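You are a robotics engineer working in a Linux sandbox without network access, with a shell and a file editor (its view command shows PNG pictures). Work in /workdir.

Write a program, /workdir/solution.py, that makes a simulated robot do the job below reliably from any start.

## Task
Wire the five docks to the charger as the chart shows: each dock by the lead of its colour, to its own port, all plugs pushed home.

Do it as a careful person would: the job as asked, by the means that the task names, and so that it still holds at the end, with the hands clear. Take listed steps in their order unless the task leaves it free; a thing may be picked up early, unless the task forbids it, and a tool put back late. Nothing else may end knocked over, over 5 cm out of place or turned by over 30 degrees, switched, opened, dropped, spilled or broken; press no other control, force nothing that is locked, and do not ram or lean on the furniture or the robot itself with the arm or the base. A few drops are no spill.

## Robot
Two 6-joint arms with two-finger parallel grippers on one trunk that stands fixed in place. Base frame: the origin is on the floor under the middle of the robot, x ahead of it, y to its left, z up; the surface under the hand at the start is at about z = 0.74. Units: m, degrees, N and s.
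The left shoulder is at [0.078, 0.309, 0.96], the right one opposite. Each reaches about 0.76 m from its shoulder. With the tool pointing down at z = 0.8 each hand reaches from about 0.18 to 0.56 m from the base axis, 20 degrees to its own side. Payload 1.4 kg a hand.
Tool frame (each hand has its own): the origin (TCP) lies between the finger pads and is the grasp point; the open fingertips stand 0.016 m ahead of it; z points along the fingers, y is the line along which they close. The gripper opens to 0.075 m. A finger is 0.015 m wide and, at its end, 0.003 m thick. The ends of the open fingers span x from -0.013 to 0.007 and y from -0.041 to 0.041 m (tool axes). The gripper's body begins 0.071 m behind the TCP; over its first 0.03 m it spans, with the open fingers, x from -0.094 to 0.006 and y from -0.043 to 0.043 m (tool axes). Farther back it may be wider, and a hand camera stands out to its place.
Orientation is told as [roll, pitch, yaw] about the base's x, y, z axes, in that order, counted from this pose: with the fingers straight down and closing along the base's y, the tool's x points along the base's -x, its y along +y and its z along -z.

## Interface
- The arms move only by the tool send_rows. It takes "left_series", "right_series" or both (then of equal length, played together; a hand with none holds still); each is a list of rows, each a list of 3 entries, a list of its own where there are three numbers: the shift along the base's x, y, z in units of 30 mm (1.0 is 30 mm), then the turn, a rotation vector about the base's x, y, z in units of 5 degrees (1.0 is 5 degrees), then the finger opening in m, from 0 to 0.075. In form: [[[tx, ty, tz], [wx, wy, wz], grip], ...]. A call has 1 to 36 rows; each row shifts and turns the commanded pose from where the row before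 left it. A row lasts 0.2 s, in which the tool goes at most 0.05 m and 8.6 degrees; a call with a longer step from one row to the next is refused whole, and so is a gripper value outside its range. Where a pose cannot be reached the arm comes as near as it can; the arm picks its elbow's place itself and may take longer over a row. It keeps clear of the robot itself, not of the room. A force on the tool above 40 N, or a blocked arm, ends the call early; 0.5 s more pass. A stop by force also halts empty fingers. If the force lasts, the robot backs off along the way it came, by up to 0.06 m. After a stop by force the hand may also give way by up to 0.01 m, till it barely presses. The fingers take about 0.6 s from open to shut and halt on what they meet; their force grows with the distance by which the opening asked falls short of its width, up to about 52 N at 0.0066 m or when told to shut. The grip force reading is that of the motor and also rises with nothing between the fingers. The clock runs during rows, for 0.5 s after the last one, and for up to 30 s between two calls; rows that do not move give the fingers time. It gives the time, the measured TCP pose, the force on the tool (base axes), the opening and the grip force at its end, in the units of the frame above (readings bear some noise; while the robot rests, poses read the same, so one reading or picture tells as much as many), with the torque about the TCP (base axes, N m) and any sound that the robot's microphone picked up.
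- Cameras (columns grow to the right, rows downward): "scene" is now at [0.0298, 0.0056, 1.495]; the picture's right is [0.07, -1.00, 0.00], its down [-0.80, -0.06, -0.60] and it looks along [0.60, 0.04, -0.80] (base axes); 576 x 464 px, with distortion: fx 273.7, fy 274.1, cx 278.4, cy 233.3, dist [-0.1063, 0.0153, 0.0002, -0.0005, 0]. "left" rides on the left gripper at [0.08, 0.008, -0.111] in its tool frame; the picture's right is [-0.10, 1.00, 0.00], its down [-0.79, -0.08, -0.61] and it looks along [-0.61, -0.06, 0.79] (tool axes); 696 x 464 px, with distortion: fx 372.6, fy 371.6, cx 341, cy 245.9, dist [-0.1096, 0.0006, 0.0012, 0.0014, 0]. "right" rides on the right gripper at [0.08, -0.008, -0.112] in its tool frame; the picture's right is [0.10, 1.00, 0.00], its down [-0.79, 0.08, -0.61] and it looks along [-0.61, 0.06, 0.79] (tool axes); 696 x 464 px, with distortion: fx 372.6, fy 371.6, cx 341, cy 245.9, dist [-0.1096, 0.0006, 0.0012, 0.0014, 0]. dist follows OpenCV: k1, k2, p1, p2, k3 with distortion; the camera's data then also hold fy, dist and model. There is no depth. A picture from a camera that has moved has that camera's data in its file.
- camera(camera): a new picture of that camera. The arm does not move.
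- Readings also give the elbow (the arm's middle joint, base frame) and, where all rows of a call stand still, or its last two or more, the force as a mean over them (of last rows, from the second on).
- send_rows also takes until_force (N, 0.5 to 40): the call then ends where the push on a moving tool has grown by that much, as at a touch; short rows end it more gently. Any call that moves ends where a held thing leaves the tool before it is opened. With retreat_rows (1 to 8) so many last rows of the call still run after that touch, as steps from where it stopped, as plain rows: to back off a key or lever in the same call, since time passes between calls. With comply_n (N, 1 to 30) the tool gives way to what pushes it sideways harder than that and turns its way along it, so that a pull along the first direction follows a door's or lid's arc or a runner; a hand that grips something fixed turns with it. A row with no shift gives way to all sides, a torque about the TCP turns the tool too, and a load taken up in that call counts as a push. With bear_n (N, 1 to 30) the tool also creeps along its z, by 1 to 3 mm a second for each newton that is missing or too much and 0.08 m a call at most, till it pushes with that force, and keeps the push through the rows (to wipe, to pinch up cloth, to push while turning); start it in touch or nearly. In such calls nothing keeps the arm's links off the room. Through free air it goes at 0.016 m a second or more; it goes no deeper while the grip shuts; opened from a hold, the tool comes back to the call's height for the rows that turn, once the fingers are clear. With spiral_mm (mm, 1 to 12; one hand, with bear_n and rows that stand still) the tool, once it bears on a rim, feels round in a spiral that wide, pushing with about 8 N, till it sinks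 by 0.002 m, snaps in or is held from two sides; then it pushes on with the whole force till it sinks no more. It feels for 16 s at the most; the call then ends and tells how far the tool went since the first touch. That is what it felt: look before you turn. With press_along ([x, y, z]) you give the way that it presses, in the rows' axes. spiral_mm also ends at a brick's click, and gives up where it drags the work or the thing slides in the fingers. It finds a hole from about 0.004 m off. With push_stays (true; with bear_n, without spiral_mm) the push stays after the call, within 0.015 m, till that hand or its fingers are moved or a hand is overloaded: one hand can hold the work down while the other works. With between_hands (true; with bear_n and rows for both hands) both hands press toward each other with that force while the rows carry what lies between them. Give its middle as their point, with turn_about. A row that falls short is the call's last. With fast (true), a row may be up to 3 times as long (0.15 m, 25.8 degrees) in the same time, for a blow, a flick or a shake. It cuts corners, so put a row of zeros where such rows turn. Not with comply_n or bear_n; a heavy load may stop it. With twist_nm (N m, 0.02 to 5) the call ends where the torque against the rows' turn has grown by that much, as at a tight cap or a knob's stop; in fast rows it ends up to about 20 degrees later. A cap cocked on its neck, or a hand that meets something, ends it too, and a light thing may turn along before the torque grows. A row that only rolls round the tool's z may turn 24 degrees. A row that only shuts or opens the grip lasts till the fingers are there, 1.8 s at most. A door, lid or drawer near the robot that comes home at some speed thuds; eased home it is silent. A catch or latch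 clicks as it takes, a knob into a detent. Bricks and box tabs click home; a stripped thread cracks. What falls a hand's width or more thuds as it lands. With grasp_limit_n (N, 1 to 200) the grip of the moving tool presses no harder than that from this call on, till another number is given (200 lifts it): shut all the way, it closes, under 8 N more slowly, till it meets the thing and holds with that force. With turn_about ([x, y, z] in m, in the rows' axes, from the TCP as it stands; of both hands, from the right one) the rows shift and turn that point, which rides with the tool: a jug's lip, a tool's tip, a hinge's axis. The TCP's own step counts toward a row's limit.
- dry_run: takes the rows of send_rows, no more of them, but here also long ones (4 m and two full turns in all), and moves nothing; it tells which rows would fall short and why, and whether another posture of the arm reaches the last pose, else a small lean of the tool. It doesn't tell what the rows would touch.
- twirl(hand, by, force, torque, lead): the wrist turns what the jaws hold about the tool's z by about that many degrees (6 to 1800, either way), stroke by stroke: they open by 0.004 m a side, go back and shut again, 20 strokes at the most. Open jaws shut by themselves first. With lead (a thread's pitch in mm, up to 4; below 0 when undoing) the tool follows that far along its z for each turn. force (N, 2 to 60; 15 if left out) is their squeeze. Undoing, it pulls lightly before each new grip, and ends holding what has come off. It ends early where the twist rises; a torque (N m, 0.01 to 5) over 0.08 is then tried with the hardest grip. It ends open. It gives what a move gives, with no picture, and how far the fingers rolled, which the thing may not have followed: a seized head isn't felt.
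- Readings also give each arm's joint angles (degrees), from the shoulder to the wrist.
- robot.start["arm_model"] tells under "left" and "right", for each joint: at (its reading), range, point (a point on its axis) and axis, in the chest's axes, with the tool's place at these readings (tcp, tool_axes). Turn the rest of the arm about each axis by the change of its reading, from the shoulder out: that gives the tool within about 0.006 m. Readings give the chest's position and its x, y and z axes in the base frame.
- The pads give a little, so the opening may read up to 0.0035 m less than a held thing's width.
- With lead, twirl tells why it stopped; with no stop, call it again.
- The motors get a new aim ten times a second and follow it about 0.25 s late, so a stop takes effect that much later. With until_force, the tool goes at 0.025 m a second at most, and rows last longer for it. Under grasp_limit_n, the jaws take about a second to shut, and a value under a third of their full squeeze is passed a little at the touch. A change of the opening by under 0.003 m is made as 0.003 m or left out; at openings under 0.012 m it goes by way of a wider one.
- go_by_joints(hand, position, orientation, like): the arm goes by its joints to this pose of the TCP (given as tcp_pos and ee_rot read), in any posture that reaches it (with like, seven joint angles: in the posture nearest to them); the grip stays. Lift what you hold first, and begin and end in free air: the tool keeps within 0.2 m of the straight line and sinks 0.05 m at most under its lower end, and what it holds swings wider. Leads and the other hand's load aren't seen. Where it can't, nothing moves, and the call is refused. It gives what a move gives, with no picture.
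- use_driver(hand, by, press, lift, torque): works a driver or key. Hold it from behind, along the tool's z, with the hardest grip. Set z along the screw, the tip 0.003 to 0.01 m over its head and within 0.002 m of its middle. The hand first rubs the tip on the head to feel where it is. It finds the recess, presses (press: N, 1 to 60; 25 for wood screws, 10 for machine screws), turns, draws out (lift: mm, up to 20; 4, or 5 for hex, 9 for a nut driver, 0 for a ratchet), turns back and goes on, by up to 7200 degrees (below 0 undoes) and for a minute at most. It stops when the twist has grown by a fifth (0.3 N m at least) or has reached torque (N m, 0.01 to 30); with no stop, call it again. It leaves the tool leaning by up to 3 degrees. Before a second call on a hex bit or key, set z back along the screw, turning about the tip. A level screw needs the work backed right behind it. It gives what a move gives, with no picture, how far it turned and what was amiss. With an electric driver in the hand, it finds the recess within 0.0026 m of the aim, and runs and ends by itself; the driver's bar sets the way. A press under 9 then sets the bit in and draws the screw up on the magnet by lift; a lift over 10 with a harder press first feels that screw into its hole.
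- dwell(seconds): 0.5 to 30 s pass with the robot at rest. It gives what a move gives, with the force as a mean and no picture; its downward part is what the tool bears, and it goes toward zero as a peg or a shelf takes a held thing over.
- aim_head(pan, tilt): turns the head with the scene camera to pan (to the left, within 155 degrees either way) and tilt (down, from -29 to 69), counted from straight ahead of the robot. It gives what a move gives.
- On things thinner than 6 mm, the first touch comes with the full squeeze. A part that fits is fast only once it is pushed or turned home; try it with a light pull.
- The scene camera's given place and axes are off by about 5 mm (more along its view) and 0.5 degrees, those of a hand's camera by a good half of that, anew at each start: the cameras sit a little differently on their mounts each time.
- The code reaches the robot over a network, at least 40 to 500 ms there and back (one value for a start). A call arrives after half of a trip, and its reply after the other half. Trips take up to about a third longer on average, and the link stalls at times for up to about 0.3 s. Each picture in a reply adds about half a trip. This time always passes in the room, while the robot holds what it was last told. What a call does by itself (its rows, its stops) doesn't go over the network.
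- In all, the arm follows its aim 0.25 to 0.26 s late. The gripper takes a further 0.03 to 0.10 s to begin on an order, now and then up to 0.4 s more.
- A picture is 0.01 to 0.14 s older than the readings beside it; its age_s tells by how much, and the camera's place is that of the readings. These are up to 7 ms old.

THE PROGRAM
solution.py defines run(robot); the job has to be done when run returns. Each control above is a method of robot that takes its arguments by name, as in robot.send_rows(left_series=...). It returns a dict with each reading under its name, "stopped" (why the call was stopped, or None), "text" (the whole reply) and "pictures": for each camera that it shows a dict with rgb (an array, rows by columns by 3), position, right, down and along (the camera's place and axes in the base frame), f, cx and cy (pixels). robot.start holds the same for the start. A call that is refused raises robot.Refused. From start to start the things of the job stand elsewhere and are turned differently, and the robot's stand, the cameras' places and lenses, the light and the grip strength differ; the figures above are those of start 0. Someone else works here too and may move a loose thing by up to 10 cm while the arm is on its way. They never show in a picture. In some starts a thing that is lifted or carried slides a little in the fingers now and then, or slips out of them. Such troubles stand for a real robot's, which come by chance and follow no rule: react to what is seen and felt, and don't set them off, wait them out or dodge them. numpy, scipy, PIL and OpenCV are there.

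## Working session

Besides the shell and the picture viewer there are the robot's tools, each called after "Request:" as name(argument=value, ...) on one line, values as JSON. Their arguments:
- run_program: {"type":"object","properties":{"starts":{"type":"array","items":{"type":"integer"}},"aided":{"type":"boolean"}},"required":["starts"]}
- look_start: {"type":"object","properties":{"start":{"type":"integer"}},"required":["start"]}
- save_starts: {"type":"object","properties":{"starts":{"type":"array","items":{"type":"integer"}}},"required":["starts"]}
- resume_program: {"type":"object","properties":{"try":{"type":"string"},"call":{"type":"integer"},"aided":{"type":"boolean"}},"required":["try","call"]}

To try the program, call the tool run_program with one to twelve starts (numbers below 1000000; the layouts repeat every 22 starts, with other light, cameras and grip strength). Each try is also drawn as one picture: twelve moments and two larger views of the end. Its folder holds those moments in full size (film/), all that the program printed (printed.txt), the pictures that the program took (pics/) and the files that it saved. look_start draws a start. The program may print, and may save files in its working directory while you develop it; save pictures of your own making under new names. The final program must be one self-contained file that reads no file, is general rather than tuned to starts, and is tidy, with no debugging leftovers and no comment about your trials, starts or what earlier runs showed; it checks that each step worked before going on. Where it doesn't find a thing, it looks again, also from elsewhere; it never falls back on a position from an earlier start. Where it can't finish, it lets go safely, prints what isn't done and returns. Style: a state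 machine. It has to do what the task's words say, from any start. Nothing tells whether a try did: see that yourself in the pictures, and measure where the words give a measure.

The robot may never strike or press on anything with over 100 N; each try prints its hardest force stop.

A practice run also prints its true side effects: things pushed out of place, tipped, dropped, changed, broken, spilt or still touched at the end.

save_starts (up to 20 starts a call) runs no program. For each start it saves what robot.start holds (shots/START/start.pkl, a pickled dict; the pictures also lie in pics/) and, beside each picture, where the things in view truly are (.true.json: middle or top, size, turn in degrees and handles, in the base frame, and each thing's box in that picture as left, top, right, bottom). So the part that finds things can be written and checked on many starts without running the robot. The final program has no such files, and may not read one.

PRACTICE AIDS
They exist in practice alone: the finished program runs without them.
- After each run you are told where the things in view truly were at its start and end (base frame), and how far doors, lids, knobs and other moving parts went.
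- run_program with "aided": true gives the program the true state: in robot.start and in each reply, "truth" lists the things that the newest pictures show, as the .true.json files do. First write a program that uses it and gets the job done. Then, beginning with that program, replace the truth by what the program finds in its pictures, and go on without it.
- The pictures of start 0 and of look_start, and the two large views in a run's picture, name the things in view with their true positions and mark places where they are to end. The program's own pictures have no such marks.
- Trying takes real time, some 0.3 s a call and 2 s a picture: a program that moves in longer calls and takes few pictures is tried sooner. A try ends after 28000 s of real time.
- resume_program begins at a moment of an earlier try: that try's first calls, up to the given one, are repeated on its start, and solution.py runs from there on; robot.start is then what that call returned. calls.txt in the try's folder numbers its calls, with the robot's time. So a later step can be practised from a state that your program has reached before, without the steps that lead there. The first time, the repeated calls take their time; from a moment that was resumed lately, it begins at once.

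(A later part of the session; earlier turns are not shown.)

```bash
cd /workdir && cmp solution.py runs/088_start735/solution.py && echo "same file as the last batch" && python3 -m py_compile solution.py && wc -l solution.py && grep -nE "^(import|from) " solution.py; echo "--- leftovers:"; grep -nEi "open\(|pickle|truth|imread|imwrite|np\.load|debug|todo|start [0-9]|trial|earlier run" solution.py; echo "--- done"; grep -L "all five docks are wired" runs/086_*/printed.txt runs/088_*/printed.txt | wc -l
```

```text
same file as the last batch
2256 solution.py
1:import itertools
3:import cv2
4:import numpy as np
5:from scipy import ndimage
6:from scipy.optimize import least_squares, lsq_linear
7:from scipy.spatial.transform import Rotation
--- leftovers:
--- done
0
```

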